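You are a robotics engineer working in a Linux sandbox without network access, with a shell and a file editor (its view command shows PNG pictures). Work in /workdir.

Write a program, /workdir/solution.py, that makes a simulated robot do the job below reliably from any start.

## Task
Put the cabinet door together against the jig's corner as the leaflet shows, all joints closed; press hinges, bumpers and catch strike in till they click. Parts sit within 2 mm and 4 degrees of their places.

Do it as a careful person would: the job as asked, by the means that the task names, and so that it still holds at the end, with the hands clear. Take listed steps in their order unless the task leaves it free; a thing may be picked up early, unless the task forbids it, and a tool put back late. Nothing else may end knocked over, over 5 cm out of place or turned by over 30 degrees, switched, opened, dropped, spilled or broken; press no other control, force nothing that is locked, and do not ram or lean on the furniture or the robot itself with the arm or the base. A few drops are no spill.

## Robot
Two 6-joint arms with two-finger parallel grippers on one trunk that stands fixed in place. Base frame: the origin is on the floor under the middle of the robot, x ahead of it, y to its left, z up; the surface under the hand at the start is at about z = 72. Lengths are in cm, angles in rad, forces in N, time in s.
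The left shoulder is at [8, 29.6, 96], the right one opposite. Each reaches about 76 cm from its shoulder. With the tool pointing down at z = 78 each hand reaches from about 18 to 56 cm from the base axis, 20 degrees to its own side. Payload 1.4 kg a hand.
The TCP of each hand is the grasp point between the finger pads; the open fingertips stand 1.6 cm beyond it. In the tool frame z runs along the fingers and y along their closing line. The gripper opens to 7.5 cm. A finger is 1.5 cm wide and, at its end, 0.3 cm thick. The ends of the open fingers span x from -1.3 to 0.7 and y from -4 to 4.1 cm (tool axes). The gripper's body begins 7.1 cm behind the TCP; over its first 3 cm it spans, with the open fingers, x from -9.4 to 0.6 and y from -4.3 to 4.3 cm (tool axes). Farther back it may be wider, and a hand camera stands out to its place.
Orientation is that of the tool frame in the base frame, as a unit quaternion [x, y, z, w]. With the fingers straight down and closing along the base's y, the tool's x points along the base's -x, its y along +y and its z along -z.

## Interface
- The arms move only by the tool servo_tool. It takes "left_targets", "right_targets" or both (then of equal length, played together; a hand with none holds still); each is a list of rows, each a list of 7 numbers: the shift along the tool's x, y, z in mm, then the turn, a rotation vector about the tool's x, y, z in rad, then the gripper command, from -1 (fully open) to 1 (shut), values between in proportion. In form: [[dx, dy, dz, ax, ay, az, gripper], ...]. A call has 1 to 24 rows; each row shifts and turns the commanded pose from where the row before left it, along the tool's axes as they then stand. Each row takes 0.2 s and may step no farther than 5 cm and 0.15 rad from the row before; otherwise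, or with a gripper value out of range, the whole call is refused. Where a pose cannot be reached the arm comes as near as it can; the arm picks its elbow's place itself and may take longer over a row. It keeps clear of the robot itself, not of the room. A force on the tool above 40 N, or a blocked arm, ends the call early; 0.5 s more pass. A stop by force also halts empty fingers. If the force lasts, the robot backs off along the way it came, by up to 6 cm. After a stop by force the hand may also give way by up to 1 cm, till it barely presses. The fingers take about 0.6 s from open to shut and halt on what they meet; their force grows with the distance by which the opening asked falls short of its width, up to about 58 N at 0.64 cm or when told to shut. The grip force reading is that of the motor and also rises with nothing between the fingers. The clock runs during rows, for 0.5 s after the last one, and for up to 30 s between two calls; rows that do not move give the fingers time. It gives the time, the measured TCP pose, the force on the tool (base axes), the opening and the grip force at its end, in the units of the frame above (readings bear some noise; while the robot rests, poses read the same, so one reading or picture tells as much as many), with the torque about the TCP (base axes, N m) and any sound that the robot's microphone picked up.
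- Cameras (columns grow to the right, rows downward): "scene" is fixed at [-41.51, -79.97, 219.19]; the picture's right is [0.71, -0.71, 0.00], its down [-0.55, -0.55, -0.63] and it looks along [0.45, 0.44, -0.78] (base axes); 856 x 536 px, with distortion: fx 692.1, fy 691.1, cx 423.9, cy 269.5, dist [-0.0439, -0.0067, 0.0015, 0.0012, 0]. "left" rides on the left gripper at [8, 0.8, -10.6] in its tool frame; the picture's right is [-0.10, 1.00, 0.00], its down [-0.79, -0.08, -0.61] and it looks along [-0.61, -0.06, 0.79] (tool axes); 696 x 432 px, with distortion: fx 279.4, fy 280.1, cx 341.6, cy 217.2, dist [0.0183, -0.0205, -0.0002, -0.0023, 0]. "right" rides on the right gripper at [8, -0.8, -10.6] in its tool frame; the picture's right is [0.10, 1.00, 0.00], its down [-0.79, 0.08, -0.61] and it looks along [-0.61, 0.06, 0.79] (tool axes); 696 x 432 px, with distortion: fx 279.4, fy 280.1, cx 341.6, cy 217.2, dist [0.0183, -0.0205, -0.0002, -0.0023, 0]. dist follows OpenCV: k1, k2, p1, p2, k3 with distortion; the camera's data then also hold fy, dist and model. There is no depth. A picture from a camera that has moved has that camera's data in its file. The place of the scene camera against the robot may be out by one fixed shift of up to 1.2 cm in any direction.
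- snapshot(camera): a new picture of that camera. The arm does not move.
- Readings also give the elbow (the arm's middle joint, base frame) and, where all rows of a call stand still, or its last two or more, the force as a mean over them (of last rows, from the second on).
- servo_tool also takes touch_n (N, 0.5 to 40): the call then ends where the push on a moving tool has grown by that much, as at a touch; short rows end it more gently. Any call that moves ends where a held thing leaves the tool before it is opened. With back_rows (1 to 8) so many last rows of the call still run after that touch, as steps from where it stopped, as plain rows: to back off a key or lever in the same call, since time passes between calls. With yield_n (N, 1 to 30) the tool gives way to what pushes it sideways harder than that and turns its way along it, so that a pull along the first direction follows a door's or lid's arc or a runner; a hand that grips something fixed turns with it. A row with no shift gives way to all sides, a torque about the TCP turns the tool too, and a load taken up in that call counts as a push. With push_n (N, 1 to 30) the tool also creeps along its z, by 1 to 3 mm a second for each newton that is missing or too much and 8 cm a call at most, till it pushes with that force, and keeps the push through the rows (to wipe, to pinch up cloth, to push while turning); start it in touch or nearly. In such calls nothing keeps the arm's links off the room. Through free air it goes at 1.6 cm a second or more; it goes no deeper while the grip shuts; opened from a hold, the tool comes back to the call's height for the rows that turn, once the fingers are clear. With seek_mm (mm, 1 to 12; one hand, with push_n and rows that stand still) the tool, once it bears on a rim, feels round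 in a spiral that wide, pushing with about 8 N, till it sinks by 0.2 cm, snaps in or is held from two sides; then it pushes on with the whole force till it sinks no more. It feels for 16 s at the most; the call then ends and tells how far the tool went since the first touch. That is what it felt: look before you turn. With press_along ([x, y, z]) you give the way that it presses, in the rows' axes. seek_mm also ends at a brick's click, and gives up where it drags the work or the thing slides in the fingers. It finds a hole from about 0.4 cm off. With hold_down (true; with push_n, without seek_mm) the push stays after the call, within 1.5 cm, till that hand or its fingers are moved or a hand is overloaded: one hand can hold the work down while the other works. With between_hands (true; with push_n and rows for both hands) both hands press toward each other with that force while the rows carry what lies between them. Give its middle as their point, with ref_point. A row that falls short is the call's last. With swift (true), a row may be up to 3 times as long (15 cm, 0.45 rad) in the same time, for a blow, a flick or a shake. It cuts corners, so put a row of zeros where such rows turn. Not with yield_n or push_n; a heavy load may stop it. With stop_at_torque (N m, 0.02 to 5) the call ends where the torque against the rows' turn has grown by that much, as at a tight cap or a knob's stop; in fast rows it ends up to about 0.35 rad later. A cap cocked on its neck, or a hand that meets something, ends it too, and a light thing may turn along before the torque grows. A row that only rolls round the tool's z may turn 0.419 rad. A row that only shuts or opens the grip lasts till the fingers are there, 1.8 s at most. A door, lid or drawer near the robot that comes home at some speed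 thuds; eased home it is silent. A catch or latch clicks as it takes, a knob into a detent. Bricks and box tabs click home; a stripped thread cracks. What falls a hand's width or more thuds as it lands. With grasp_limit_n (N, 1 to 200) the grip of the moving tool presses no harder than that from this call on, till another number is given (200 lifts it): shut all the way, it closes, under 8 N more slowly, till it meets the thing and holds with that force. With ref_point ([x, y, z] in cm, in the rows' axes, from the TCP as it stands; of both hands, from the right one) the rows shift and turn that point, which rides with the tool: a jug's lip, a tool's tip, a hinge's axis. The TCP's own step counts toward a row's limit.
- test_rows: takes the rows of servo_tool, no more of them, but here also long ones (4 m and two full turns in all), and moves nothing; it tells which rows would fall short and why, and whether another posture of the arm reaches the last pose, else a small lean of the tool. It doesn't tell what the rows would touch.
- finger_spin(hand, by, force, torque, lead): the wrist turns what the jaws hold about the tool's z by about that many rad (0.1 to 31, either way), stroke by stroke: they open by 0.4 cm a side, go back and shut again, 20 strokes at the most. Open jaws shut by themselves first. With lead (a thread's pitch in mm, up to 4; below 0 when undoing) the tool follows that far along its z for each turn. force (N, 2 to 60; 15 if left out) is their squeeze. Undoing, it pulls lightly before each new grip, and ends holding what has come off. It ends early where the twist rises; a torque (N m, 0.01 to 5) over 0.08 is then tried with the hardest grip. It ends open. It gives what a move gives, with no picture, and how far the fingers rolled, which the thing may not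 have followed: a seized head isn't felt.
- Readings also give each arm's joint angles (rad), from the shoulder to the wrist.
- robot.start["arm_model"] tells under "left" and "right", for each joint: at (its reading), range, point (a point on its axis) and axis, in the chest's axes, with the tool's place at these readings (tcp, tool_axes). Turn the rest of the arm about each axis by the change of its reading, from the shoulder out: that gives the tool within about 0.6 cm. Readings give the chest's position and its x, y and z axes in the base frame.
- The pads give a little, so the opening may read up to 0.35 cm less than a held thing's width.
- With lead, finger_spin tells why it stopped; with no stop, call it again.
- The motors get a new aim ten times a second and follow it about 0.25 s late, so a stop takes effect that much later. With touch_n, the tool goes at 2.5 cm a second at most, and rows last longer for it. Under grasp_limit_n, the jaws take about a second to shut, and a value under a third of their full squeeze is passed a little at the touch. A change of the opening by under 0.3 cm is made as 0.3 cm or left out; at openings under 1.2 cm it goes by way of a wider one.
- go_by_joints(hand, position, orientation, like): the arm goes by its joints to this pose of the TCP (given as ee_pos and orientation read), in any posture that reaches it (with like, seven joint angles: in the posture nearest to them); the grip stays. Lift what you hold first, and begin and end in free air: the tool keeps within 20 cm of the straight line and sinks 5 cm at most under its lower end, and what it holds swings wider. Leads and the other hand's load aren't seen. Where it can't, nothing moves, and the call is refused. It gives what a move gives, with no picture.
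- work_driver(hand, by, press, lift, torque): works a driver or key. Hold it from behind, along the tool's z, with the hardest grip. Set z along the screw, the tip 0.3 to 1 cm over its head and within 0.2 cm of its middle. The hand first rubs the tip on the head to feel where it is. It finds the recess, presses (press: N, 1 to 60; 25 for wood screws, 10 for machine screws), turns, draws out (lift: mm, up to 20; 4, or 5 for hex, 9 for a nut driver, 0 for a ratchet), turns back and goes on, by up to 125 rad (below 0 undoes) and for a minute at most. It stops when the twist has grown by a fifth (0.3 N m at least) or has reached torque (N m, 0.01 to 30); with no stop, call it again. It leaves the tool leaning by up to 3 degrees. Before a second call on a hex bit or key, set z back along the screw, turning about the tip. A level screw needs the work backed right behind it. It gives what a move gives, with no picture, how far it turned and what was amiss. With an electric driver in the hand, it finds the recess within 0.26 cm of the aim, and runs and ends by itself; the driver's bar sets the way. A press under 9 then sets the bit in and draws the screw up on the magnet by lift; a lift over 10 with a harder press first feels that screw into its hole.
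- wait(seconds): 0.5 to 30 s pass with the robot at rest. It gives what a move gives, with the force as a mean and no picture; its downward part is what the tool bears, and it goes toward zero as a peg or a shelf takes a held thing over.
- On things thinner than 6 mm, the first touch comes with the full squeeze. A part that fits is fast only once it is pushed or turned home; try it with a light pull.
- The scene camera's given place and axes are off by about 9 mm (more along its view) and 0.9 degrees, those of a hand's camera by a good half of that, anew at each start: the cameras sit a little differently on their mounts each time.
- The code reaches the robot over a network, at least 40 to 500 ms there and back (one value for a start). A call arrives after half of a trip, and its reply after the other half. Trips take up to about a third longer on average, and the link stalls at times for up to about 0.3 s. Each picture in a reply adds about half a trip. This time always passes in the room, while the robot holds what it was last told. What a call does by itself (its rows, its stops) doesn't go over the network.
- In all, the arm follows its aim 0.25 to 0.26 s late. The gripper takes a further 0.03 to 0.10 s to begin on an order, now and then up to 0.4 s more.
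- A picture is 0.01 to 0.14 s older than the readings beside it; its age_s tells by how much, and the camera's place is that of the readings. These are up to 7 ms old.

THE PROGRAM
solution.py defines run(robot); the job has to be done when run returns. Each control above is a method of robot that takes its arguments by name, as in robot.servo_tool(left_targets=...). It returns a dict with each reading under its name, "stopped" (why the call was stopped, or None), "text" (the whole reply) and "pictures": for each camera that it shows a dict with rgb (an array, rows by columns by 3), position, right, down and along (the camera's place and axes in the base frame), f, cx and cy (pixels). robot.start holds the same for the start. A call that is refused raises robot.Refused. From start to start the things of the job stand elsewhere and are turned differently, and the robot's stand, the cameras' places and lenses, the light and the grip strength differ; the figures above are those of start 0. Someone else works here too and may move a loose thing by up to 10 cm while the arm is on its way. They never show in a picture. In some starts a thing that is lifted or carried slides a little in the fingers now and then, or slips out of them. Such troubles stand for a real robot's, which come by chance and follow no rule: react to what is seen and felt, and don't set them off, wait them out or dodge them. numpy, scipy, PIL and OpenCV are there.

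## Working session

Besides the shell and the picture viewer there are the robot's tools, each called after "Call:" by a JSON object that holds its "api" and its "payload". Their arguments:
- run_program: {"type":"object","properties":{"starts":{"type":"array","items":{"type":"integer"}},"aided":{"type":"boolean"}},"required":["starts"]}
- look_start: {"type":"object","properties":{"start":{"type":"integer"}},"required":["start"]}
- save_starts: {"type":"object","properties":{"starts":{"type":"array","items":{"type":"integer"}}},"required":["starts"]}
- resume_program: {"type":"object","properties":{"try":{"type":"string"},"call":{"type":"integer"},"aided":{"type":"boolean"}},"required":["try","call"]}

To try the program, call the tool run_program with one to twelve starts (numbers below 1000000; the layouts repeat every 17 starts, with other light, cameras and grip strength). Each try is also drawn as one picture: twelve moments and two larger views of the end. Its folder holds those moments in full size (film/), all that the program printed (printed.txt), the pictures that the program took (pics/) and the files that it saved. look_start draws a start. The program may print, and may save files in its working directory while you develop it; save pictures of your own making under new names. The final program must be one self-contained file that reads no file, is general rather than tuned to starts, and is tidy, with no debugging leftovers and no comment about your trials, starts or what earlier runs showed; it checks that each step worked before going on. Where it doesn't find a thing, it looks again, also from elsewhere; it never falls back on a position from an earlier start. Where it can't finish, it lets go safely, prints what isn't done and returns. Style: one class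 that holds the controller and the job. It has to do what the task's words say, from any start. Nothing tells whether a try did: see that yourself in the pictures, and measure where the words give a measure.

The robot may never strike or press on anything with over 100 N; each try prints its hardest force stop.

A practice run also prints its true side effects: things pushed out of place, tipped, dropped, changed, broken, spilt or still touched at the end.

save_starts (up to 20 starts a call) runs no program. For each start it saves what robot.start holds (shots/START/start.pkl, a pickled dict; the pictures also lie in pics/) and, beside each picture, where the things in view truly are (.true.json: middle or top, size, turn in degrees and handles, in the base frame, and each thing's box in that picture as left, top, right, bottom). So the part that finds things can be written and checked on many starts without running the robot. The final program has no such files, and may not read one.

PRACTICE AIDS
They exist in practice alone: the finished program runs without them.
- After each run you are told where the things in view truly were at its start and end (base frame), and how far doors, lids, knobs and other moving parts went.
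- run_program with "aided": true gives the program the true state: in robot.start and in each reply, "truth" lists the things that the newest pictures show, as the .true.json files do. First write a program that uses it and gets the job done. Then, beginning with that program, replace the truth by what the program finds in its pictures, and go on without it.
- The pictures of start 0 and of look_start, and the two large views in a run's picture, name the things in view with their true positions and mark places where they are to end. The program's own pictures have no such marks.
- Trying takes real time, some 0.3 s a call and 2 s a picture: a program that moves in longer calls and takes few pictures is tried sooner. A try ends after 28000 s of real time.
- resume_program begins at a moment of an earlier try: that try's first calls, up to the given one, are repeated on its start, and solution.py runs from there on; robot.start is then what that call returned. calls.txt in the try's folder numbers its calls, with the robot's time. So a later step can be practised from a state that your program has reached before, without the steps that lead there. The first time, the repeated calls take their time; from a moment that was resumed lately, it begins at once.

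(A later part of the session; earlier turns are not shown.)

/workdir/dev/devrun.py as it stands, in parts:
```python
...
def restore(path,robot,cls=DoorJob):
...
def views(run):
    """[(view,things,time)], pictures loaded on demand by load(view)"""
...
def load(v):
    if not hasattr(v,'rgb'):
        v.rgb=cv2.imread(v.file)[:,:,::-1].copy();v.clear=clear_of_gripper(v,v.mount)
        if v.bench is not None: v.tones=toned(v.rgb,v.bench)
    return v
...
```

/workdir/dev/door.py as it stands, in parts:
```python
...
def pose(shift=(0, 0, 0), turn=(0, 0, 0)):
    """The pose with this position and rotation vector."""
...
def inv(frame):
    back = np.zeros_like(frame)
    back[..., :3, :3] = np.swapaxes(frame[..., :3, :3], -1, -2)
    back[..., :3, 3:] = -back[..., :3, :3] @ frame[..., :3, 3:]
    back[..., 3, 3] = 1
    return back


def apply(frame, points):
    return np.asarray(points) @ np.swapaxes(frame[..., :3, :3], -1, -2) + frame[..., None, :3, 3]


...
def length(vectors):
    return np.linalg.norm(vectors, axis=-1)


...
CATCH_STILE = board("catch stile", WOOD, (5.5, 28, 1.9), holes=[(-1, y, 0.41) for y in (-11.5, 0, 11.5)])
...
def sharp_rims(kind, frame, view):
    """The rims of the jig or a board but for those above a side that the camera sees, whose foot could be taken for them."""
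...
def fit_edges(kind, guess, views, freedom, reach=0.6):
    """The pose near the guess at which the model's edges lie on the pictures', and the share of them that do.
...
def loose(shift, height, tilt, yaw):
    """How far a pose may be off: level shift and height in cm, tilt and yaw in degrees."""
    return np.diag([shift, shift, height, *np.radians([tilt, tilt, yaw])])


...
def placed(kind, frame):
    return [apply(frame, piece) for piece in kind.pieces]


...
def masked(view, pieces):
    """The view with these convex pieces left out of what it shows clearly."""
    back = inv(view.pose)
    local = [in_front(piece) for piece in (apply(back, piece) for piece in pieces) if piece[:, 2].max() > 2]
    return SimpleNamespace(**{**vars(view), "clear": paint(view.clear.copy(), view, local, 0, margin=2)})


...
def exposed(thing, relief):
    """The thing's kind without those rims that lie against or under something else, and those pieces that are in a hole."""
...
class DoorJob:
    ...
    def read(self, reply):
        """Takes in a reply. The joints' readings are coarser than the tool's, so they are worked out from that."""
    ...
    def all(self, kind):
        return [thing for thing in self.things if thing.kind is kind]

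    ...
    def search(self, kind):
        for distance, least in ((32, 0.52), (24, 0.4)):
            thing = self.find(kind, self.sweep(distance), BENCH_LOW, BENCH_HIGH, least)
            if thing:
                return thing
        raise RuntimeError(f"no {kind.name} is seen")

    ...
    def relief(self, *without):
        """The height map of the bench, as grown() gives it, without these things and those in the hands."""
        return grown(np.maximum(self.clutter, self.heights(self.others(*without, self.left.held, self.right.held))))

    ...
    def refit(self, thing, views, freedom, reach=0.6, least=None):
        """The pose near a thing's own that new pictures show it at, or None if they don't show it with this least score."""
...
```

```bash
cd /workdir/dev; cat > pr2.py <<'E'
from devrun import *
import re
data=[]
for run in sorted(os.path.basename(f) for f in glob.glob('/workdir/runs/04[57]_*')):
    L=[l for l in open(f'/workdir/runs/{run}/printed.txt').read().split('\n') if 'restless' not in l and 'consensus' not in l]
    V=None
    for i,l in enumerate(L):
        if 'fingertips' in l and 'fit catch stile' in L[i+1] and re.search('fit (bumper|catch strike)',L[i+2]) and ' press 6' in L[i+3]+L[i+4]:
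            t=int(re.match(r'\[(\d+)\]',L[i+1]).group(1))
            V=V or views(run); v=load(min(V,key=lambda v:abs(v.time-t)))
            j=restore(f'/workdir/runs/{run}/ck_h2.pkl',None); j.things=v.things; j.note=lambda*a:0
            st=j.all(CATCH_STILE)[0]
            at=np.array(re.findall(r'\[(.*?)\]',L[i+2])[-1].split(),float)
            th=min((o for o in j.things if o.kind.rims is None),key=lambda o:length(o.pose[:3,3]-at))
            hw=[p for o in j.things if o.kind.rims is None for p in placed(o.kind,o.pose)]
            p=[x for x in L[i+3:i+5] if ' press 6' in x][0]; pz=np.array(re.search(r'press 6 \[(.*?)\]',p).group(1).split(),float)
            k=i+3;n=0
            while 'press' in L[k] or 'TEXT' in L[k] or 'jab' in L[k] or 'STOPPED' in L[k]:
                if 'snap' in L[k]: break
                n+='press' in L[k] or 'jab' in L[k];k+=1
            row=[];P0=v.pose.copy()
            for sharp,fr,reach,dz,tf,w in ((0,loose(.6,.4,0,2),.8,0,.15,.7),(0,loose(.3,0,0,1),.5,-.1,.15,.7),(1,loose(.3,0,0,1),.5,-.1,.2,.85),(None,0,0,-.1,.3,1)):
                v.pose=P0;kind=exposed(st,j.relief(st))
                if sharp: kind.rims=sharp_rims(kind,st.pose,v)
                f,s=(pose(dz*Z)@st.pose,0) if sharp is None else fit_edges(kind,pose(dz*Z)@st.pose,[masked(v,hw)],fr,reach)
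                if sharp is not None and s<(.48 if not sharp else .2): f=pose(dz*Z)@st.pose
                err=f@inv(st.pose); v.pose=pose(-.1*Z)@inv(err)@P0
                g=j.refit(th,[v],loose(tf,.08,0,0),least=.01)
                aim=apply(err,[th.pose[:3,3]+w*(g-th.pose)[:3,3]])[0]-th.pose[:3,3]
                row.append(aim[:2])
            print(run[-3:],t,th.kind.name[:2],'snap' if 'snap' in L[k] else 'NO  ','%2d'%n,'drift %5.2f %5.2f |'%tuple(pz[:2]),' | '.join('%5.2f %5.2f'%tuple(r) for r in row))
            del v.rgb,v.tones
E
timeout 500 python3 pr2.py
```

```text
121 2876 ca snap  2 drift  0.03  0.04 |  0.01 -0.07 |  0.01 -0.06 |  0.01 -0.05 |  0.02 -0.04
125 1717 ca snap  3 drift -0.03  0.11 | -0.07 -0.10 | -0.07 -0.13 | -0.07 -0.11 | -0.08 -0.07
125 1937 bu snap  3 drift -0.02 -0.03 | -0.04 -0.19 | -0.03 -0.15 | -0.02 -0.09 | -0.02 -0.12
125 2111 bu snap  1 drift -0.06 -0.10 | -0.03  0.25 | -0.03  0.19 | -0.04  0.22 | -0.05  0.27
126 1532 ca snap  3 drift -0.01  0.01 | -0.12 -0.07 | -0.05 -0.18 | -0.05 -0.15 | -0.06 -0.11
126 1705 bu snap  1 drift  0.11 -0.10 | -0.11 -0.35 | -0.07 -0.20 | -0.07 -0.21 | -0.08 -0.26
126 1865 bu snap  2 drift  0.02 -0.03 |  0.00  0.30 | -0.00  0.18 | -0.00  0.24 | -0.01  0.30
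129 1520 ca snap  2 drift  0.04 -0.04 |  0.05 -0.57 |  0.05 -0.59 |  0.07 -0.66 |  0.01 -0.18
129 1728 bu snap  1 drift -0.00  0.08 |  0.04  0.29 |  0.04  0.30 |  0.06  0.33 |  0.06  0.34
129 1876 bu snap  2 drift  0.24  0.28 |  0.18 -0.08 |  0.23  0.06 |  0.27  0.13 |  0.27  0.16
132 1330 ca snap  4 drift -0.03 -0.04 |  0.13  0.11 |  0.18  0.24 |  0.20  0.28 |  0.18  0.27
132 1493 bu snap  1 drift -0.08  0.08 |  0.03  0.20 |  0.03  0.20 |  0.04  0.21 |  0.04  0.21
132 1653 bu snap  3 drift -0.06 -0.09 |  0.14 -0.02 | -0.00  0.18 | -0.03  0.34 | -0.00  0.27
134 1462 ca snap  2 drift -0.14 -0.02 |  0.00 -0.43 | -0.02 -0.50 | -0.03 -0.58 |  0.01 -0.12
134 1593 bu snap  1 drift -0.06  0.05 | -0.09  0.13 | -0.09  0.12 | -0.09  0.14 | -0.08  0.15
134 1770 bu snap  2 drift  0.16  0.34 |  0.14  0.12 |  0.15  0.24 |  0.16  0.35 |  0.17  0.37
t77 1664 ca NO    3 drift -0.29 -0.63 | -0.37 -0.26 | -0.05  0.06 | -0.05  0.07 | -0.04  0.09
t77 1708 ca NO    9 drift -0.16 -0.26 | -0.29 -0.20 | -0.05  0.04 | -0.05  0.06 | -0.04  0.07
t77 1931 bu snap  2 drift -0.10  0.00 |  0.05  0.17 |  0.09  0.23 |  0.11  0.24 |  0.11  0.24
t77 2154 bu snap  1 drift -0.06  0.02 |  0.10  0.23 |  0.11  0.22 |  0.11  0.18 |  0.11  0.22
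t77 2179 ca snap  3 drift -0.05  0.12 |  0.06  0.19 |  0.06  0.19 |  0.06  0.18 |  0.05  0.15
141 1485 ca snap  2 drift  0.07  0.01 | -0.07  0.23 | -0.06  0.29 | -0.07  0.26 | -0.07  0.21
141 1824 bu snap  1 drift -0.06  0.08 |  0.04  0.28 |  0.06  0.30 |  0.08  0.32 |  0.08  0.32
141 1999 bu snap  1 drift -0.03 -0.16 |  0.03  0.05 |  0.03  0.07 |  0.04  0.11 |  0.04  0.14
142 2236 ca snap  2 drift -0.01  0.14 | -0.04  0.04 | -0.04  0.17 | -0.05  0.15 | -0.05  0.13
142 2408 bu snap  3 drift -0.04  0.06 |  0.12 -0.03 |  0.12 -0.04 |  0.12 -0.01 |  0.12 -0.02
142 2578 bu snap  2 drift -0.02  0.04 | -0.05  0.07 | -0.08  0.17 | -0.09  0.15 | -0.10  0.18
143 1615 ca snap  2 drift  0.06  0.00 |  0.05  0.02 |  0.18 -0.18 |  0.37 -0.33 |  0.13 -0.02
144 1431 ca snap  3 drift -0.10  0.03 | -0.08  0.18 | -0.06  0.20 | -0.07  0.19 | -0.08  0.18
144 1600 bu snap  1 drift -0.12 -0.02 | -0.19 -0.00 | -0.20 -0.02 | -0.18 -0.00 | -0.13  0.02
144 1718 bu snap  2 drift  0.12  0.14 |  0.03  0.30 |  0.04  0.32 |  0.07  0.39 |  0.08  0.48
145 1609 ca snap  4 drift -0.10 -0.14 | -0.06 -0.14 |  0.06 -0.01 |  0.07  0.00 |  0.08 -0.00
145 1773 bu NO   13 drift -0.23 -0.01 | -0.09 -0.03 |  0.04  0.16 |  0.07  0.17 |  0.06  0.16
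145 1841 bu NO   18 drift -0.42 -0.01 | -0.06 -0.04 |  0.06  0.13 |  0.09  0.14 |  0.09  0.14
145 2080 bu snap  1 drift -0.05 -0.03 | -0.10  0.10 | -0.10  0.10 | -0.10  0.08 | -0.11  0.09
145 2113 bu NO    3 drift -1.30  0.16 | -0.31  0.14 | -0.02 -0.17 | -0.03 -0.11 | -0.02 -0.16
145 2155 bu NO    3 drift -1.35  0.23 | -0.25  0.09 | -0.10 -0.17 | -0.01 -0.13 |  0.02 -0.17
145 2454 ca NO   18 drift -0.06 -0.08 | -0.04 -0.55 | -0.09 -0.20 | -0.04 -0.61 | -0.10 -0.14
145 2517 ca NO   18 drift -0.02 -0.02 | -0.07 -0.21 | -0.07 -0.17 | -0.02 -0.58 | -0.07 -0.11
145 2588 bu NO   18 drift  0.01 -0.11 | -0.12 -0.15 | -0.13 -0.16 | -0.13 -0.15 | -0.11 -0.10
145 2667 bu NO   18 drift -0.02 -0.03 | -0.15 -0.18 | -0.15 -0.21 | -0.14 -0.18 | -0.14 -0.15
146 1679 ca snap  2 drift -0.02  0.01 | -0.08 -0.07 | -0.06 -0.22 |  0.04 -0.59 | -0.05 -0.12
146 1799 bu snap  2 drift  0.11 -0.08 |  0.08  0.08 |  0.08  0.10 |  0.10  0.12 |  0.10  0.13
146 1976 bu snap  3 drift  0.06  0.03 |  0.07 -0.01 |  0.11  0.06 |  0.14  0.16 |  0.14  0.20
148 1662 ca NO   11 drift -0.29  0.23 | -0.03  0.29 |  0.10  0.02 |  0.10  0.02 |  0.10  0.03
148 1724 ca snap  4 drift -0.10 -0.11 |  0.08 -0.03 |  0.07  0.01 |  0.25 -0.34 |  0.30 -0.43
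148 1924 bu snap  3 drift -0.16 -0.11 | -0.54 -0.02 | -0.35  0.00 | -0.54 -0.03 | -0.53 -0.01
148 2054 bu snap  0 drift -0.08 -0.11 | -0.11 -0.06 | -0.23  0.14 | -0.25  0.17 | -0.23  0.14
149 1569 ca snap  3 drift  0.13  0.07 | -0.09  0.05 | -0.07  0.01 | -0.07  0.02 | -0.07  0.02
149 1760 bu NO    8 drift -1.11  0.31 | -0.18 -0.03 | -0.01  0.17 |  0.05  0.18 |  0.04  0.18
149 1805 bu NO   16 drift -0.41  0.15 | -0.16 -0.08 | -0.01  0.08 |  0.05  0.08 |  0.04  0.07
149 2216 bu snap  0 drift -0.01  0.05 | -0.03  0.01 | -0.00 -0.02 | -0.00 -0.06 | -0.02 -0.02
149 2248 bu snap  2 drift  0.08  0.13 |  0.04 -0.36 |  0.03 -0.20 |  0.04 -0.39 |  0.04 -0.42
```

```bash
cd /workdir/dev; wc -l src/*; cat src/00_head.py; cat src/60_handle.py
```

```text
    81 src/00_head.py
   159 src/10_robot.py
   127 src/15_parts.py
   247 src/20_pictures.py
   140 src/25_fit.py
   277 src/30_find.py
   201 src/40_plan.py
   202 src/50_class.py
   908 src/60_handle.py
     4 src/99_run.py
  2346 total
"""Puts the plank door together in its jig and presses its hardware in.

Lengths are in cm. A pose is a 4 x 4 matrix in the base frame; most functions also take stacks of them.
The arms' readings are a few degrees off, so the job begins by calibrating both arms and their cameras
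from pictures. Every part is then found in pictures, carried, pushed home and measured again.
"""
import contextlib
import itertools
from types import SimpleNamespace

import cv2
import numpy as np
from scipy import linalg, ndimage, optimize, sparse
from scipy.sparse.csgraph import connected_components
from scipy.spatial import ConvexHull
from scipy.spatial.transform import Rotation

X, Y, Z = np.eye(3)


# ---------------------------------------------------------------- poses

def pose(shift=(0, 0, 0), turn=(0, 0, 0)):
    """The pose with this position and rotation vector."""
    shift, turn = np.broadcast_arrays(np.asarray(shift, float), np.asarray(turn, float))
    frame = np.zeros(shift.shape[:-1] + (4, 4))
    frame[..., :3, :3] = Rotation.from_rotvec(np.array(turn).reshape(-1, 3)).as_matrix().reshape(shift.shape + (3,))
    frame[..., :3, 3] = shift
    frame[..., 3, 3] = 1
    return frame


def turned(axis, degrees):
    return pose(turn=np.multiply.outer(np.radians(degrees), axis))


def inv(frame):
    back = np.zeros_like(frame)
    back[..., :3, :3] = np.swapaxes(frame[..., :3, :3], -1, -2)
    back[..., :3, 3:] = -back[..., :3, :3] @ frame[..., :3, 3:]
    back[..., 3, 3] = 1
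    return back


def apply(frame, points):
    return np.asarray(points) @ np.swapaxes(frame[..., :3, :3], -1, -2) + frame[..., None, :3, 3]


def rotvec(frame):
    return Rotation.from_matrix(frame[..., :3, :3].reshape(-1, 3, 3)).as_rotvec().reshape(frame.shape[:-2] + (3,))


def nudged(frame, twist):
    """The pose shifted and turned about its own origin, both in base axes."""
    moved = pose(turn=twist[..., 3:]) @ frame
    moved[..., :3, 3] = frame[..., :3, 3] + twist[..., :3]
    return moved


def twist_between(start, end):
    return np.concatenate([end[..., :3, 3] - start[..., :3, 3], rotvec(end @ inv(start))], -1)


def carried(start, end):
    """The matrix that turns a twist about one point into the same twist about another."""
    return np.block([[np.eye(3), np.cross(end - start, np.eye(3))], [np.zeros((3, 3)), np.eye(3)]])


def length(vectors):
    return np.linalg.norm(vectors, axis=-1)


def unit(vectors):
    return vectors / np.maximum(length(vectors), 1e-9)[..., None]


def grid(*axes):
    """All combinations of the given coordinates, one to a row."""
    return np.stack(np.meshgrid(*axes, indexing="ij"), -1).reshape(-1, len(axes)).astype(float)



    def survey(self):
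        """Finds all parts and whatever is in the way, and lets the boards improve the calibration."""
        views = self.left.views + self.right.views
        leaflet = best_fit(LEAFLET, pose(grid([2], [-13, -11.5, -10], [BENCH])), views, loose(0.3, 0, 0, 1), 1)[0]
        self.things, self.wall = [thing_at(JIG, np.eye(4)), thing_at(LEAFLET, leaflet)], find_wall(views)
        self.anchors = self.things[:1]
        for kind in (*BOARDS, BLOCK):
            frame, score = self.spot(kind, views, BENCH_LOW, BENCH_HIGH, 3)[0]
            if score > 0.4:
                self.things.append(thing_at(kind, frame))
        for arm in self.arms:
            self.register(arm, [thing for thing in self.things[2:] if (thing.pose[1, 3] > 0) == (arm is self.left)])
        self.clutter = clutter(views, self.things, self.wall)
        views += self.sweep()
        for kind in (*BOARDS, *HARDWARE):
            if len(self.all(kind)) < (*BOARDS, *HARDWARE).count(kind):
                self.things.append(self.find(kind, views, BENCH_LOW, BENCH_HIGH) or self.search(kind))
                self.clutter = clutter(views, self.things, self.wall)
        self.surveyed = True

    def others(self, *without):
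        return [thing for thing in self.things if not any(thing is other for other in without)]

    def all(self, kind):
        return [thing for thing in self.things if thing.kind is kind]

    def sweep(self, distance=27):
        """Pictures of the whole bench from above."""
        return [view for spot in SWEEP for view in self.look(spot + np.zeros(3), distance)]

    def plain(self, kind, views, *without):
        """The views without the known things that could be taken for one of this kind."""
        alike = [thing for thing in self.others(*without) if thing.kind.colour in LOOK_ALIKE[kind.colour]]
        pieces = [piece for thing in alike for piece in placed(thing.kind, thing.pose)]
        pieces += FENCES + RACK if kind.colour == WOOD else wall_pieces(self.wall) if kind.colour != RUBBER else []
        return [masked(view, pieces) for view in views]

    def spot(self, kind, views, low, high, count):
        """Poses within these bounds at which the views seem to show a new thing of this kind, with their scores, the best first."""
        plain, fits = self.plain(kind, views), []
        ground = self.heights(self.things[:2] if kind.rims is not None else [thing for thing in self.things if thing.kind.rims is not None])
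        tall = (self.clutter > 3.5) & (self.surveyed or kind is not HINGE)  # a hinge counts as clutter till it is found
        ground = np.where(tall, self.clutter, np.maximum(ground, 0.2 if kind is PLANK else BENCH))
        for guess in proposals(kind, plain, low, high, ground, count):
            if kind.rims is None:
                guesses = likely_poses(kind, plain, guess, 2.5 if kind is HINGE else 1)[:None if self.surveyed else 4]
            else:
                guesses = list(guess @ turned(Z, [0, 180][:2 // len(kind.turns)]))
                if self.surveyed:  # once boards have been carried, one may have fallen onto something
                    guesses += [resting(kind, guess, self.heights(self.things)) for guess in guesses]
            frame, score = max((judged(kind, guess, views, plain) for guess in guesses), key=lambda fit: fit[1])
            fits.append((frame, 0 if under(tall, frame[:3, 3]) else score))
        if kind.rims is not None and max(score for _, score in fits) < 0.6:
            # A board's plan tells little of where it lies along its length.
            shifts = pose(np.outer([-2.4, -1.2, 1.2, 2.4], kind.lengthwise))
            for i, (frame, _) in enumerate(fits):
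                guesses = (frame @ shifts[:, None] @ turned(Z, [0, 180][:2 // len(kind.turns)])).reshape(-1, 4, 4)
                fits[i] = max(fits[i], *(judged(kind, guess, views, plain) for guess in guesses), key=lambda fit: fit[1])
        return sorted(fits, key=lambda fit: -fit[1])

    def find(self, kind, views, low, high, least=0.55):
        """A new thing of this kind within these bounds, or None. What the views leave in doubt gets a closer look."""
        best = None
        for frame, score in self.spot(kind, views, low, high, 4):
            self.note("find", kind.name, round(score, 2), frame[:3, 3], frame[:3, 2])
            if 0.3 < score < 0.66 and least < 0.6:
                middle = apply(frame, [kind.middle])[0]
                frame, score = self.spot(kind, self.look(middle, viewing_distance(kind), 2), middle[:2] - 3, middle[:2] + 3, 1)[0]
                self.note(" close", round(score, 2), frame[:3, 3], frame[:3, 2])
            if score > least:
                best, least = thing_at(kind, frame), score
        return best

    def search(self, kind):
        for distance, least in ((32, 0.52), (24, 0.4)):
            thing = self.find(kind, self.sweep(distance), BENCH_LOW, BENCH_HIGH, least)
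            if thing:
                return thing
        raise RuntimeError(f"no {kind.name} is seen")

    def find_again(self, thing):
        """Looks for a thing where it was last, then round there, then all over the bench."""
        if self.reply["time"] > PATIENCE:
            raise RuntimeError("too many attempts have failed")
        kind, middle = thing.kind, apply(thing.pose, [thing.kind.middle])[0] * [1, 1, 0] + Z
        views = self.look(middle, viewing_distance(kind) + 2, 2)
        if kind.rims is None:
            frame, score = judged(kind, thing.pose, views, self.plain(kind, views, thing))
            self.note("again", kind.name, round(score, 2), frame[:3, 3])
            if score > 0.64:
                thing.pose = frame
                return
        elif self.confirm(thing, views, least=0.75) and marks_seen(kind, thing.pose, views) > -0.15:
            return
        others = self.things = self.others(thing)
        try:
            low, high = np.maximum(middle[:2] - 13, BENCH_LOW), np.minimum(middle[:2] + 13, BENCH_HIGH)
            thing.pose = (self.find(kind, views, low, high) or self.search(kind)).pose
        finally:
            self.things = [*others, thing]

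    # ------------------------------------------------------------ moving about and looking

    def heights(self, things):
        heights = np.full_like(self.clutter, BENCH)
        for thing in things:
            raise_map(heights, thing)
        return heights

    def relief(self, *without):
        """The height map of the bench, as grown() gives it, without these things and those in the hands."""
        return grown(np.maximum(self.clutter, self.heights(self.others(*without, self.left.held, self.right.held))))

    def travel(self, arm, goal):
        """Takes a hand through free air to a pose, with the other one out of its way."""
        other = self.right if arm is self.left else self.left
        if not other.parked:
            self.park(other)
        self.go(arm, goal)

    def go(self, arm, goal):
        load = apply(inv(arm.grasp), outline(arm.held.kind)) if arm.held else None
        for _ in range(3):
            arm.trim = arm.trim / 2
            free = self.move((arm, *route(arm, self.relief(), goal, load)[1:]), pace=2.5 if arm.held else 4)
            self.check_hold(arm)
            if self.reply["stopped"]:
                raise RuntimeError(f"the {arm.hand} hand was {self.reply['stopped']}")
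            if length(arm.tool[:3, 3] - goal[:3, 3]) > 1.5:
                self.rest(arm)
            if length(arm.tool[:3, 3] - goal[:3, 3]) <= 1.5:
                return
            self.note("OFF", twist_between(goal, arm.tool), free)
            if free:
                self.anchor(arm)
        raise RuntimeError(f"the {arm.hand} hand doesn't get where it is sent")

    def check_hold(self, arm):
        if arm.held and arm.opening < 0.5:
            raise RuntimeError(f"the {arm.held.kind.name} has slipped out")

    def look(self, point, distance, count=1):
        """Pictures of a point from about this distance, from as steeply above as can be, each from another side."""
        relief, views = self.relief(), []
        attitudes, distances = np.tile(ATTITUDES, (2, 1, 1)), np.repeat([distance, distance + 7], len(ATTITUDES))
        stands = pose(point) @ attitudes @ pose(-np.array([8, 0, -10.6]) - np.outer(distances, SIGHT))
        sights = apply(attitudes, [SIGHT])[:, 0]
        rays_back = point + 0.5 * Z - sights[:, None] * np.arange(1, 12)[:, None]
        costs = 8 * (1 + sights[:, 2]) + distances / 3 + 3 * (under(relief, rays_back)[..., 0] > rays_back[..., 2]).any(1)
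        costs = np.where(stands[:, 2, 3] > 6, costs, np.inf)
        costs = costs + [np.where(room(arm, relief, stands, arm.opening, in_flight=True) > 0.45, strain(arm, stands), np.inf)
                         for arm in self.arms]
        for _ in range(count):
            effort = [np.abs(joints_for(arm, stands) - arm.joints).max(1) / 2 + arm.parked for arm in self.arms]
            side, best = np.unravel_index((costs + effort).argmin(), costs.shape)
            if np.isinf(costs[side, best]):
                break
            self.travel(self.arms[side], stands[best])
            views.append(self.snapshot(self.arms[side]))
            costs += 6 * np.exp(-(length(sights - sights[best]) / 0.5) ** 2)
        return views

    def refit(self, thing, views, freedom, reach=0.6, least=None):
        """The pose near a thing's own that new pictures show it at, or None if they don't show it with this least score."""
        kind = exposed(thing, self.relief(thing))
        if kind.rims is not None:
            hardware = [piece for other in self.things if other.kind.rims is None for piece in placed(other.kind, other.pose)]
            views = [masked(view, hardware) for view in views]
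        plain = self.plain(kind, views, thing)
        frame, score, share = fitted(kind, thing.pose, views, plain, freedom, reach)
        if kind.rims is None and max(project(view, apply(frame, kind.points))[1].mean() for view in plain) < 0.4:
            score = max(score, share - 0.17)
        if kind.rims is not None and score < 0.6 and len(views) > 1:
            frame, score = max((frame, score), consensus(kind, frame, views, freedom), key=lambda fit: fit[1])
            self.note("  consensus %.2f>%.2f" % (share, score))
        if kind.rims is not None and score < 0.6 and not thing.home:
            # The board may have slid along itself or, as two views can tell, have come to lie on something.
            slid = frame @ pose(np.outer([-1.8, -0.9, 0, 0.9, 1.8], kind.lengthwise))
            other, better = best_fit(kind, slid, views, np.r_[freedom, (len(views) > 1) * loose(0, 0.5, 5, 0)], reach)
            self.note("  slid %.2f>%.2f" % (score, better), twist_between(frame, other))
            if better > score + 0.15:
                frame, score = other, better
        self.note("  fit", thing.kind.name, round(score, 2), round(share, 2), twist_between(thing.pose, frame), frame[:3, 3])
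        return frame if score > (least or (0.28 if kind.rims is None else 0.48)) else None

    def confirm(self, thing, views, freedom=None, **options):
        """Updates a thing's pose from new pictures; true if it is there."""
        if freedom is None:
            freedom = loose(0.6, 0, 0, 4 if thing.kind.rims is not None else 10 * (abs(thing.pose[2, 2]) < 0.9 or thing.kind is HINGE))
        frame = self.refit(thing, views, freedom, **options)
        if frame is not None:
            shift_to(thing, frame)
        return frame is not None

    def correction(self, view, spot):
        """The small move that puts a view right, by what it shows round a spot of the jig and of the boards fast in it."""
        rims = []
        for thing in self.anchors:
            points, directions = np.moveaxis(sharp_rims(exposed(thing, self.relief(thing)), thing.pose, view), 1, 0)
            rims.append(np.stack([apply(thing.pose, points) - spot, directions @ thing.pose[:3, :3].T], 1))
        hiding = [piece for thing in self.others(*self.anchors) for piece in placed(thing.kind, thing.pose)]
< truncated lines 296-708 >
...8)
                if length((arm.tool - tool)[:2] @ np.r_[FINGERTIP, 1]) < 0.15:
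                    break
            self.bear_down(arm, pose(-0.3 * Z) @ tool)
            self.relax(arm)
            if self.clicks > before:
                break
        self.lift(arm, height)

    def drag(self, thing, shift):
        """Draws a thing over the bench with the shut fingertips: pressed on a board's middle, or hooked over a piece of hardware."""
        kind, way = thing.kind, unit(shift)
        spot = apply(thing.pose, [kind.pieces[0].mean(0) + 0.8 * X * (kind is CATCH_STILE)])[0]
        top = under(grown(self.heights([thing])), spot)[4]
        if kind.rims is None:
            stroke = spot - 1.2 * way + np.outer([0, 0.5, 1], shift)
            stroke[:, 2], push = max(under(self.relief(thing), stroke)[:, 4].max() + 0.7, top - 1.6), 2
        else:
            stroke = spot + np.outer([0, 1], shift)
            stroke[:, 2], push = top, 6
        arm, base = self.fingertips_on(thing, stroke, np.concatenate([ATTITUDES, FLAT_ATTITUDES]))
        tool, before = pose([*stroke[0, :2], top]) @ base, apply(thing.pose, [kind.middle])[0]
        self.set_fingers(0, arm)
        self.travel(arm, self.hover(arm, tool, 3))
        if self.confirm(thing, [self.snapshot(arm)]):
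            tool = pose((apply(thing.pose, [kind.middle])[0] - before) * (X + Y)) @ tool
        self.touch(arm, tool)
        start = arm.tool
        self.move((arm, pose(-0.4 * Z) @ start), force=-push * Z)
        for pull in np.array([0.35, 0.6, 0.85]) * push:
            self.move((arm, pose(shift - 0.4 * Z) @ start), pace=0.5, force=pull * way - push * Z)
            self.note(" dragged", shift, twist_between(start, arm.tool))
            if (arm.tool - start)[:3, 3] @ way > length(shift) - 0.3:
                break
        self.move((arm, pose(-0.2 * Z) @ arm.tool), force=-0.7 * push * Z)
        self.relax(arm)
        shift_to(thing, pose((arm.tool - start)[:3, 3] * (X + Y)) @ thing.pose)
        self.lift(arm, 5)

    # ------------------------------------------------------------ pushing

    def behind(self, thing, way, travel):
        """Brings the shut fingertips down behind a board; returns the hand and the pose at which they would meet it."""
        kind, relief, around = thing.kind, self.relief(thing), self.relief()
        along, side = np.round(way @ thing.pose[:3, :3]), np.cross(Z, way)
        piece = min(kind.pieces, key=lambda piece: (piece @ along).min())
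        face = apply(thing.pose, [along * (piece @ along).min()])[0]
        floor = max(under(around, face - 0.7 * way)[0], 0) + 0.3
        tips = apply(ATTITUDES, gripper_points(0)[0][:176]) + np.outer(floor - lowest(ATTITUDES), Z)[:, None]
        ahead = np.where(tips[..., 2] < apply(thing.pose, piece)[:, 2].max() + 0.1, tips @ way, -9)
        lead, touching = ahead.max(1), ahead > ahead.max(1, keepdims=True) - 0.05
        middle = (tips @ side * touching).sum(1) / touching.sum(1)
        width = np.where(touching, tips @ side - middle[:, None], 0).max(1)
        overhang = lead - ahead.max(1, where=tips[..., 2] < floor + 0.4, initial=-9)
        asides = np.array([[0.3], [0.8]])
        tools = pose(face * (X + Y) - np.outer(lead, way) - np.outer(middle, side) + np.outer(floor - lowest(ATTITUDES), Z)
                     - asides[..., None] * (X + Y - np.abs(way))) @ ATTITUDES
        starts, ends = pose(-0.7 * way) @ tools, pose((travel - 0.8) * way) @ tools
        costs = np.array([awkwardness(arm, around, starts, 0) + awkwardness(arm, relief, ends, 0, 1) + 2 * arm.parked
                          + np.abs(joints_for(arm, starts) - arm.joints).max(-1) / 2 for arm in self.arms])
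        costs += 4 * (1 + ATTITUDES[:, 2, 2]) + 20 * overhang - width + asides
        hand, *best = np.unravel_index(costs.argmin(), costs.shape)
        if np.isinf(costs.min()):
            raise RuntimeError(f"no hand can push the {kind.name}")
        arm, tool = self.arms[hand], tools[tuple(best)]
        self.note(" push", kind.name, way, arm.hand, "cost", costs.min().round(1), "tool", tool[:3, 2], tool[:3, 0], "aside", best[0], "travel %.2f" % travel)
        self.set_fingers(0, arm)
        self.travel(arm, self.hover(arm, pose(-0.7 * way) @ tool, 3))
        self.descend(arm, pose(-0.7 * way) @ tool, 0.6)
        return arm, tool

    def push(self, thing, way, force, further=0.05):
        """Pushes a board along x or y to its goal: till it stands against this force, or with no force by sight."""
        start, travel = thing.pose, (thing.goal - thing.pose)[:3, 3] @ way
        if not force and travel < -0.2:
            return
        arm, tool = self.behind(thing, way, travel)
        end = pose(travel * way) @ tool

        def short():
            return (end - arm.tool)[:3] @ np.r_[FINGERTIP, 1] @ way

        if force:
            self.move((arm, end), pace=0.5, force=way)
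            self.move((arm, end), force=force * way)
            self.note(" pushed", twist_between(end, arm.tool))
        else:
            aim = pose(-0.45 * way) @ end
            self.move((arm, aim), pace=0.4)
            thing.pose = pose(max(travel - short(), 0) * way) @ start
            view, tip = self.snapshot(arm), apply(arm.tool, [FINGERTIP])[0]
            end = pose((further + (tip - apply(self.correction(view, tip), [tip])[0]) @ way) * way) @ end
            while 0.04 < short() and (aim - end)[:3, 3] @ way < 1.5:
                aim = pose(np.clip(0.7 * short(), 0.06, 0.4) * way) @ aim
                self.move((arm, aim), pace=0.4)
                self.note("  short %.2f" % short(), twist_between(aim, arm.tool)[:3])
        shift_to(thing, pose(max(travel - max(short(), 0), 0) * way + way[0] * (thing.goal - start)[2, 3] * Z) @ start)
        met = short() > -0.6
        self.move((arm, pose(-0.5 * way) @ arm.tool), pace=1)
        self.lift(arm, 4)
        side_on = thing.kind is RAIL and (arm.tool @ arm.mount)[1, 3] < -31.5  # the foot of its side then looks like its edge
        self.gauge(thing, arm if met and not side_on else None)

    # ------------------------------------------------------------ the steps of the job

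    def let_go(self):
        """Frees the hands and lifts them; a held thing is laid down where it was taken from."""
        for arm in self.arms:
            if arm.held and arm.opening > 0.5 and not arm.held.home:
                self.relax(arm)
                self.lift(arm, 4)
                self.put(arm, arm.origin)
            elif arm.held:
                self.release(arm)
            elif arm.tool[2, 3] < 8:
                self.relax(arm)
                self.lift(arm, 4)

    def attempt(self, step, thing, *details):
        """Does a step with a thing. If it fails, the hands let go, the thing is looked for, and the step begins anew."""
        for count in range(6):
            try:
                if count:
                    self.let_go()
                    if thing.home:
                        return
                    self.find_again(thing)
                return step(thing, *details)
            except self.troubles as error:
                self.note("FAILED", repr(error))
                if self.step and self.step.thing is thing:
                    thing.tried.append(self.step)
                if count == 5:
                    raise

    def choose(self, kind, goals):
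        """Of the loose things of a kind, the one that lies on top and is the easiest to take to a goal."""
        def effort(thing):
            step = self.plan(thing, goals, np.zeros(len(goals)))
            return (step.cost if step else 99) - 30 * top_of(thing) * (kind is PLANK)

        things = [thing for thing in self.all(kind) if not thing.home]
        return min(things, key=effort) if len(things) > 1 else things[0]

    def put_aside(self, thing):
        """Takes a piece of hardware off the jig."""
        _, stile, seat = next(row for row in SEATS if row[0] is thing.kind)
        goal = next(row[1] for row in DOOR if row[0] is stile) @ pose([seat])
        step = self.fetch(thing, goal, np.zeros(1), aside=True)
        self.put(step.arm, step.release)

    def seated(self, thing):
        """Whether a board is in its place; if it doesn't seem so, it is measured again from above."""
        def within():
            self.note("SEATED", thing.kind.name, twist_between(thing.goal, thing.pose) * np.repeat([1, 57], 3))
            play = 0.5 if thing.kind is PLANK else 0.3
            return (np.abs(twist_between(thing.goal, thing.pose)) < [play, play, 0.3, 0.1, 0.1, 0.04]).all()

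        if not within():
            self.gauge(thing)
        return within()

    def fit_board(self, thing, offsets, pushes):
        """Lays a board into the jig and pushes it home."""
        goal = thing.goal
        off = min(length(twist_between(goal, frame) * np.repeat([1, 15], 3)) for frame in thing.pose @ thing.kind.turns)
        if off > length(offsets[0]) + 0.5 or tilted(thing.pose) or (thing.pose - goal)[2, 3] > offsets[0][2] + 0.45:
            step = self.fetch(thing, pose(offsets) @ goal, np.arange(len(offsets)))
            self.put(step.arm, step.release)
            self.gauge(thing, step.arm)
        thing.pose = min(thing.pose @ thing.kind.turns, key=lambda frame: length(rotvec(frame @ inv(goal))))
        for _ in range(2):
            for way, force in pushes:
                self.push(thing, way, force)
            if self.seated(thing):
                thing.pose, thing.home = goal, True
                return
        raise RuntimeError(f"the {thing.kind.name} doesn't go home")

    def mount(self, thing, stile, seat):
        """Puts a piece of hardware into its hole, unless it is there, and presses it till it clicks."""
        before = self.clicks
        try:
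            if not thing.home:
                step = self.fetch(thing, pose([[0, 0, 0 if thing.kind is HINGE else 0.4]]) @ stile.pose @ pose(seat), np.zeros(1))
                self.insert(step, stile, seat)
                thing.home = True
                if thing.kind is HINGE and self.clicks == before:
                    self.bear_down(step.arm, pose(-0.2 * Z) @ step.arm.tool)
                self.release(step.arm)
            thing.pose = stile.pose @ pose(seat)
            for shifts in PRESSES:
                if self.clicks == before:
                    self.press(thing, stile, shifts)
        finally:
            if self.clicks > before:
                thing.home = thing.clicked = True

    def clear_jig(self):
        for thing in self.things[2:]:
            if thing.kind in HARDWARE and near_jig(apply(thing.pose, thing.kind.points), 0):
                self.attempt(self.put_aside, thing)

    def build(self):
        for kind, goal, offsets, pushes in DOOR[sum(thing.home for thing in self.things):]:
            thing = self.choose(kind, pose(offsets) @ goal)
            thing.goal = goal
            self.attempt(self.fit_board, thing, offsets, pushes)
            if len(self.anchors) < 3:
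                self.anchors.append(thing)
            self.checkpoint(f"b{sum(thing.home for thing in self.things)}")

    def fit_hardware(self):
        """Mounts all hardware. While a click is lacking, or one piece was heard to pop out, they are pressed again."""
        fittings = []
        for kind, stile, seat in SEATS[sum(len(thing.riders) for thing in self.things):]:
            stile = self.all(stile)[0]
            thing = self.choose(kind, stile.pose @ pose([seat]))
            fittings.append((thing, stile, np.array(seat)))
            self.attempt(self.mount, *fittings[-1])
            thing.pose = stile.pose @ pose(seat)
            stile.riders.append(thing)
            self.checkpoint(f"h{sum(len(thing.riders) for thing in self.things)}")
        for fitting in sorted(fittings, key=lambda fitting: fitting[0].clicked):
            if self.clicks - self.pops < len(SEATS):
                self.attempt(self.mount, *fitting)

    def checkpoint(self, name):
        pass

    def close_up(self):
        """Pushes the frame together again, as fitting the hardware may have drawn it apart, and measures it."""
        hinge_stile, catch_stile = self.all(HINGE_STILE) + self.all(CATCH_STILE)
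        for _ in range(3):
            try:
                self.gauge(catch_stile)
                if not self.seated(catch_stile):
                    self.gauge(hinge_stile)
                for stile, way in ((hinge_stile, Y), (catch_stile, Y), (catch_stile, X)):
                    self.push(stile, way, 5)
                rail = min(self.all(RAIL), key=lambda rail: rail.pose[1, 3])
                self.gauge(rail)
                for further in (0.05, 0.15, 0.25):
                    if rail.pose[1, 3] < rail.goal[1, 3] - 0.12:
                        self.push(rail, Y, 0, further)
                if all(map(self.seated, (hinge_stile, rail, catch_stile))):
                    return
            except self.troubles as error:
                self.note("FAILED", repr(error))
                self.let_go()
        raise RuntimeError("the frame's joints don't stay closed")

    def park(self, arm):
        side = HANDS[arm.hand]
        self.go(arm, base_of(arm) @ aimed(26, 50 * side, 92, 35 * side))
        arm.parked = True

    def leave(self):
        """Frees the hands after a failure. What cannot be laid back is lowered onto whatever is under it."""
        with contextlib.suppress(*self.troubles):
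            self.let_go()
        for arm in self.arms:
            with contextlib.suppress(*self.troubles):
                if arm.held:
                    points = apply(arm.held.pose, outline(arm.held.kind))
                    self.touch(arm, pose((under(self.relief(), points)[:, 0] - points[:, 2]).max() * Z) @ arm.tool)
                    self.release(arm)

    def run(self):
        try:
            self.calibrate_cameras()
            self.calibrate_arms()
            self.survey()
            self.checkpoint("cal")
            self.clear_jig()
            self.checkpoint("clear")
            self.build()
            self.fit_hardware()
            self.close_up()
            if self.clicks - self.pops < len(SEATS):
                raise RuntimeError("not all of the hardware was heard to click in")
            print("The door is together, and its hardware has clicked in.")
        except self.troubles as error:
            missing = [kind.name for kind in (*BOARDS, *HARDWARE)]
            for thing in self.things:
                if thing.clicked if thing.kind.rims is None else thing.home:
                    missing.remove(thing.kind.name)
            print(f"Not done: {error}. Still to be fitted: {', '.join(missing) or 'nothing'}.")
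            self.checkpoint("x")
            self.leave()
        self.checkpoint("end")
        for arm in self.arms:
            with contextlib.suppress(*self.troubles):
                self.park(arm)
```

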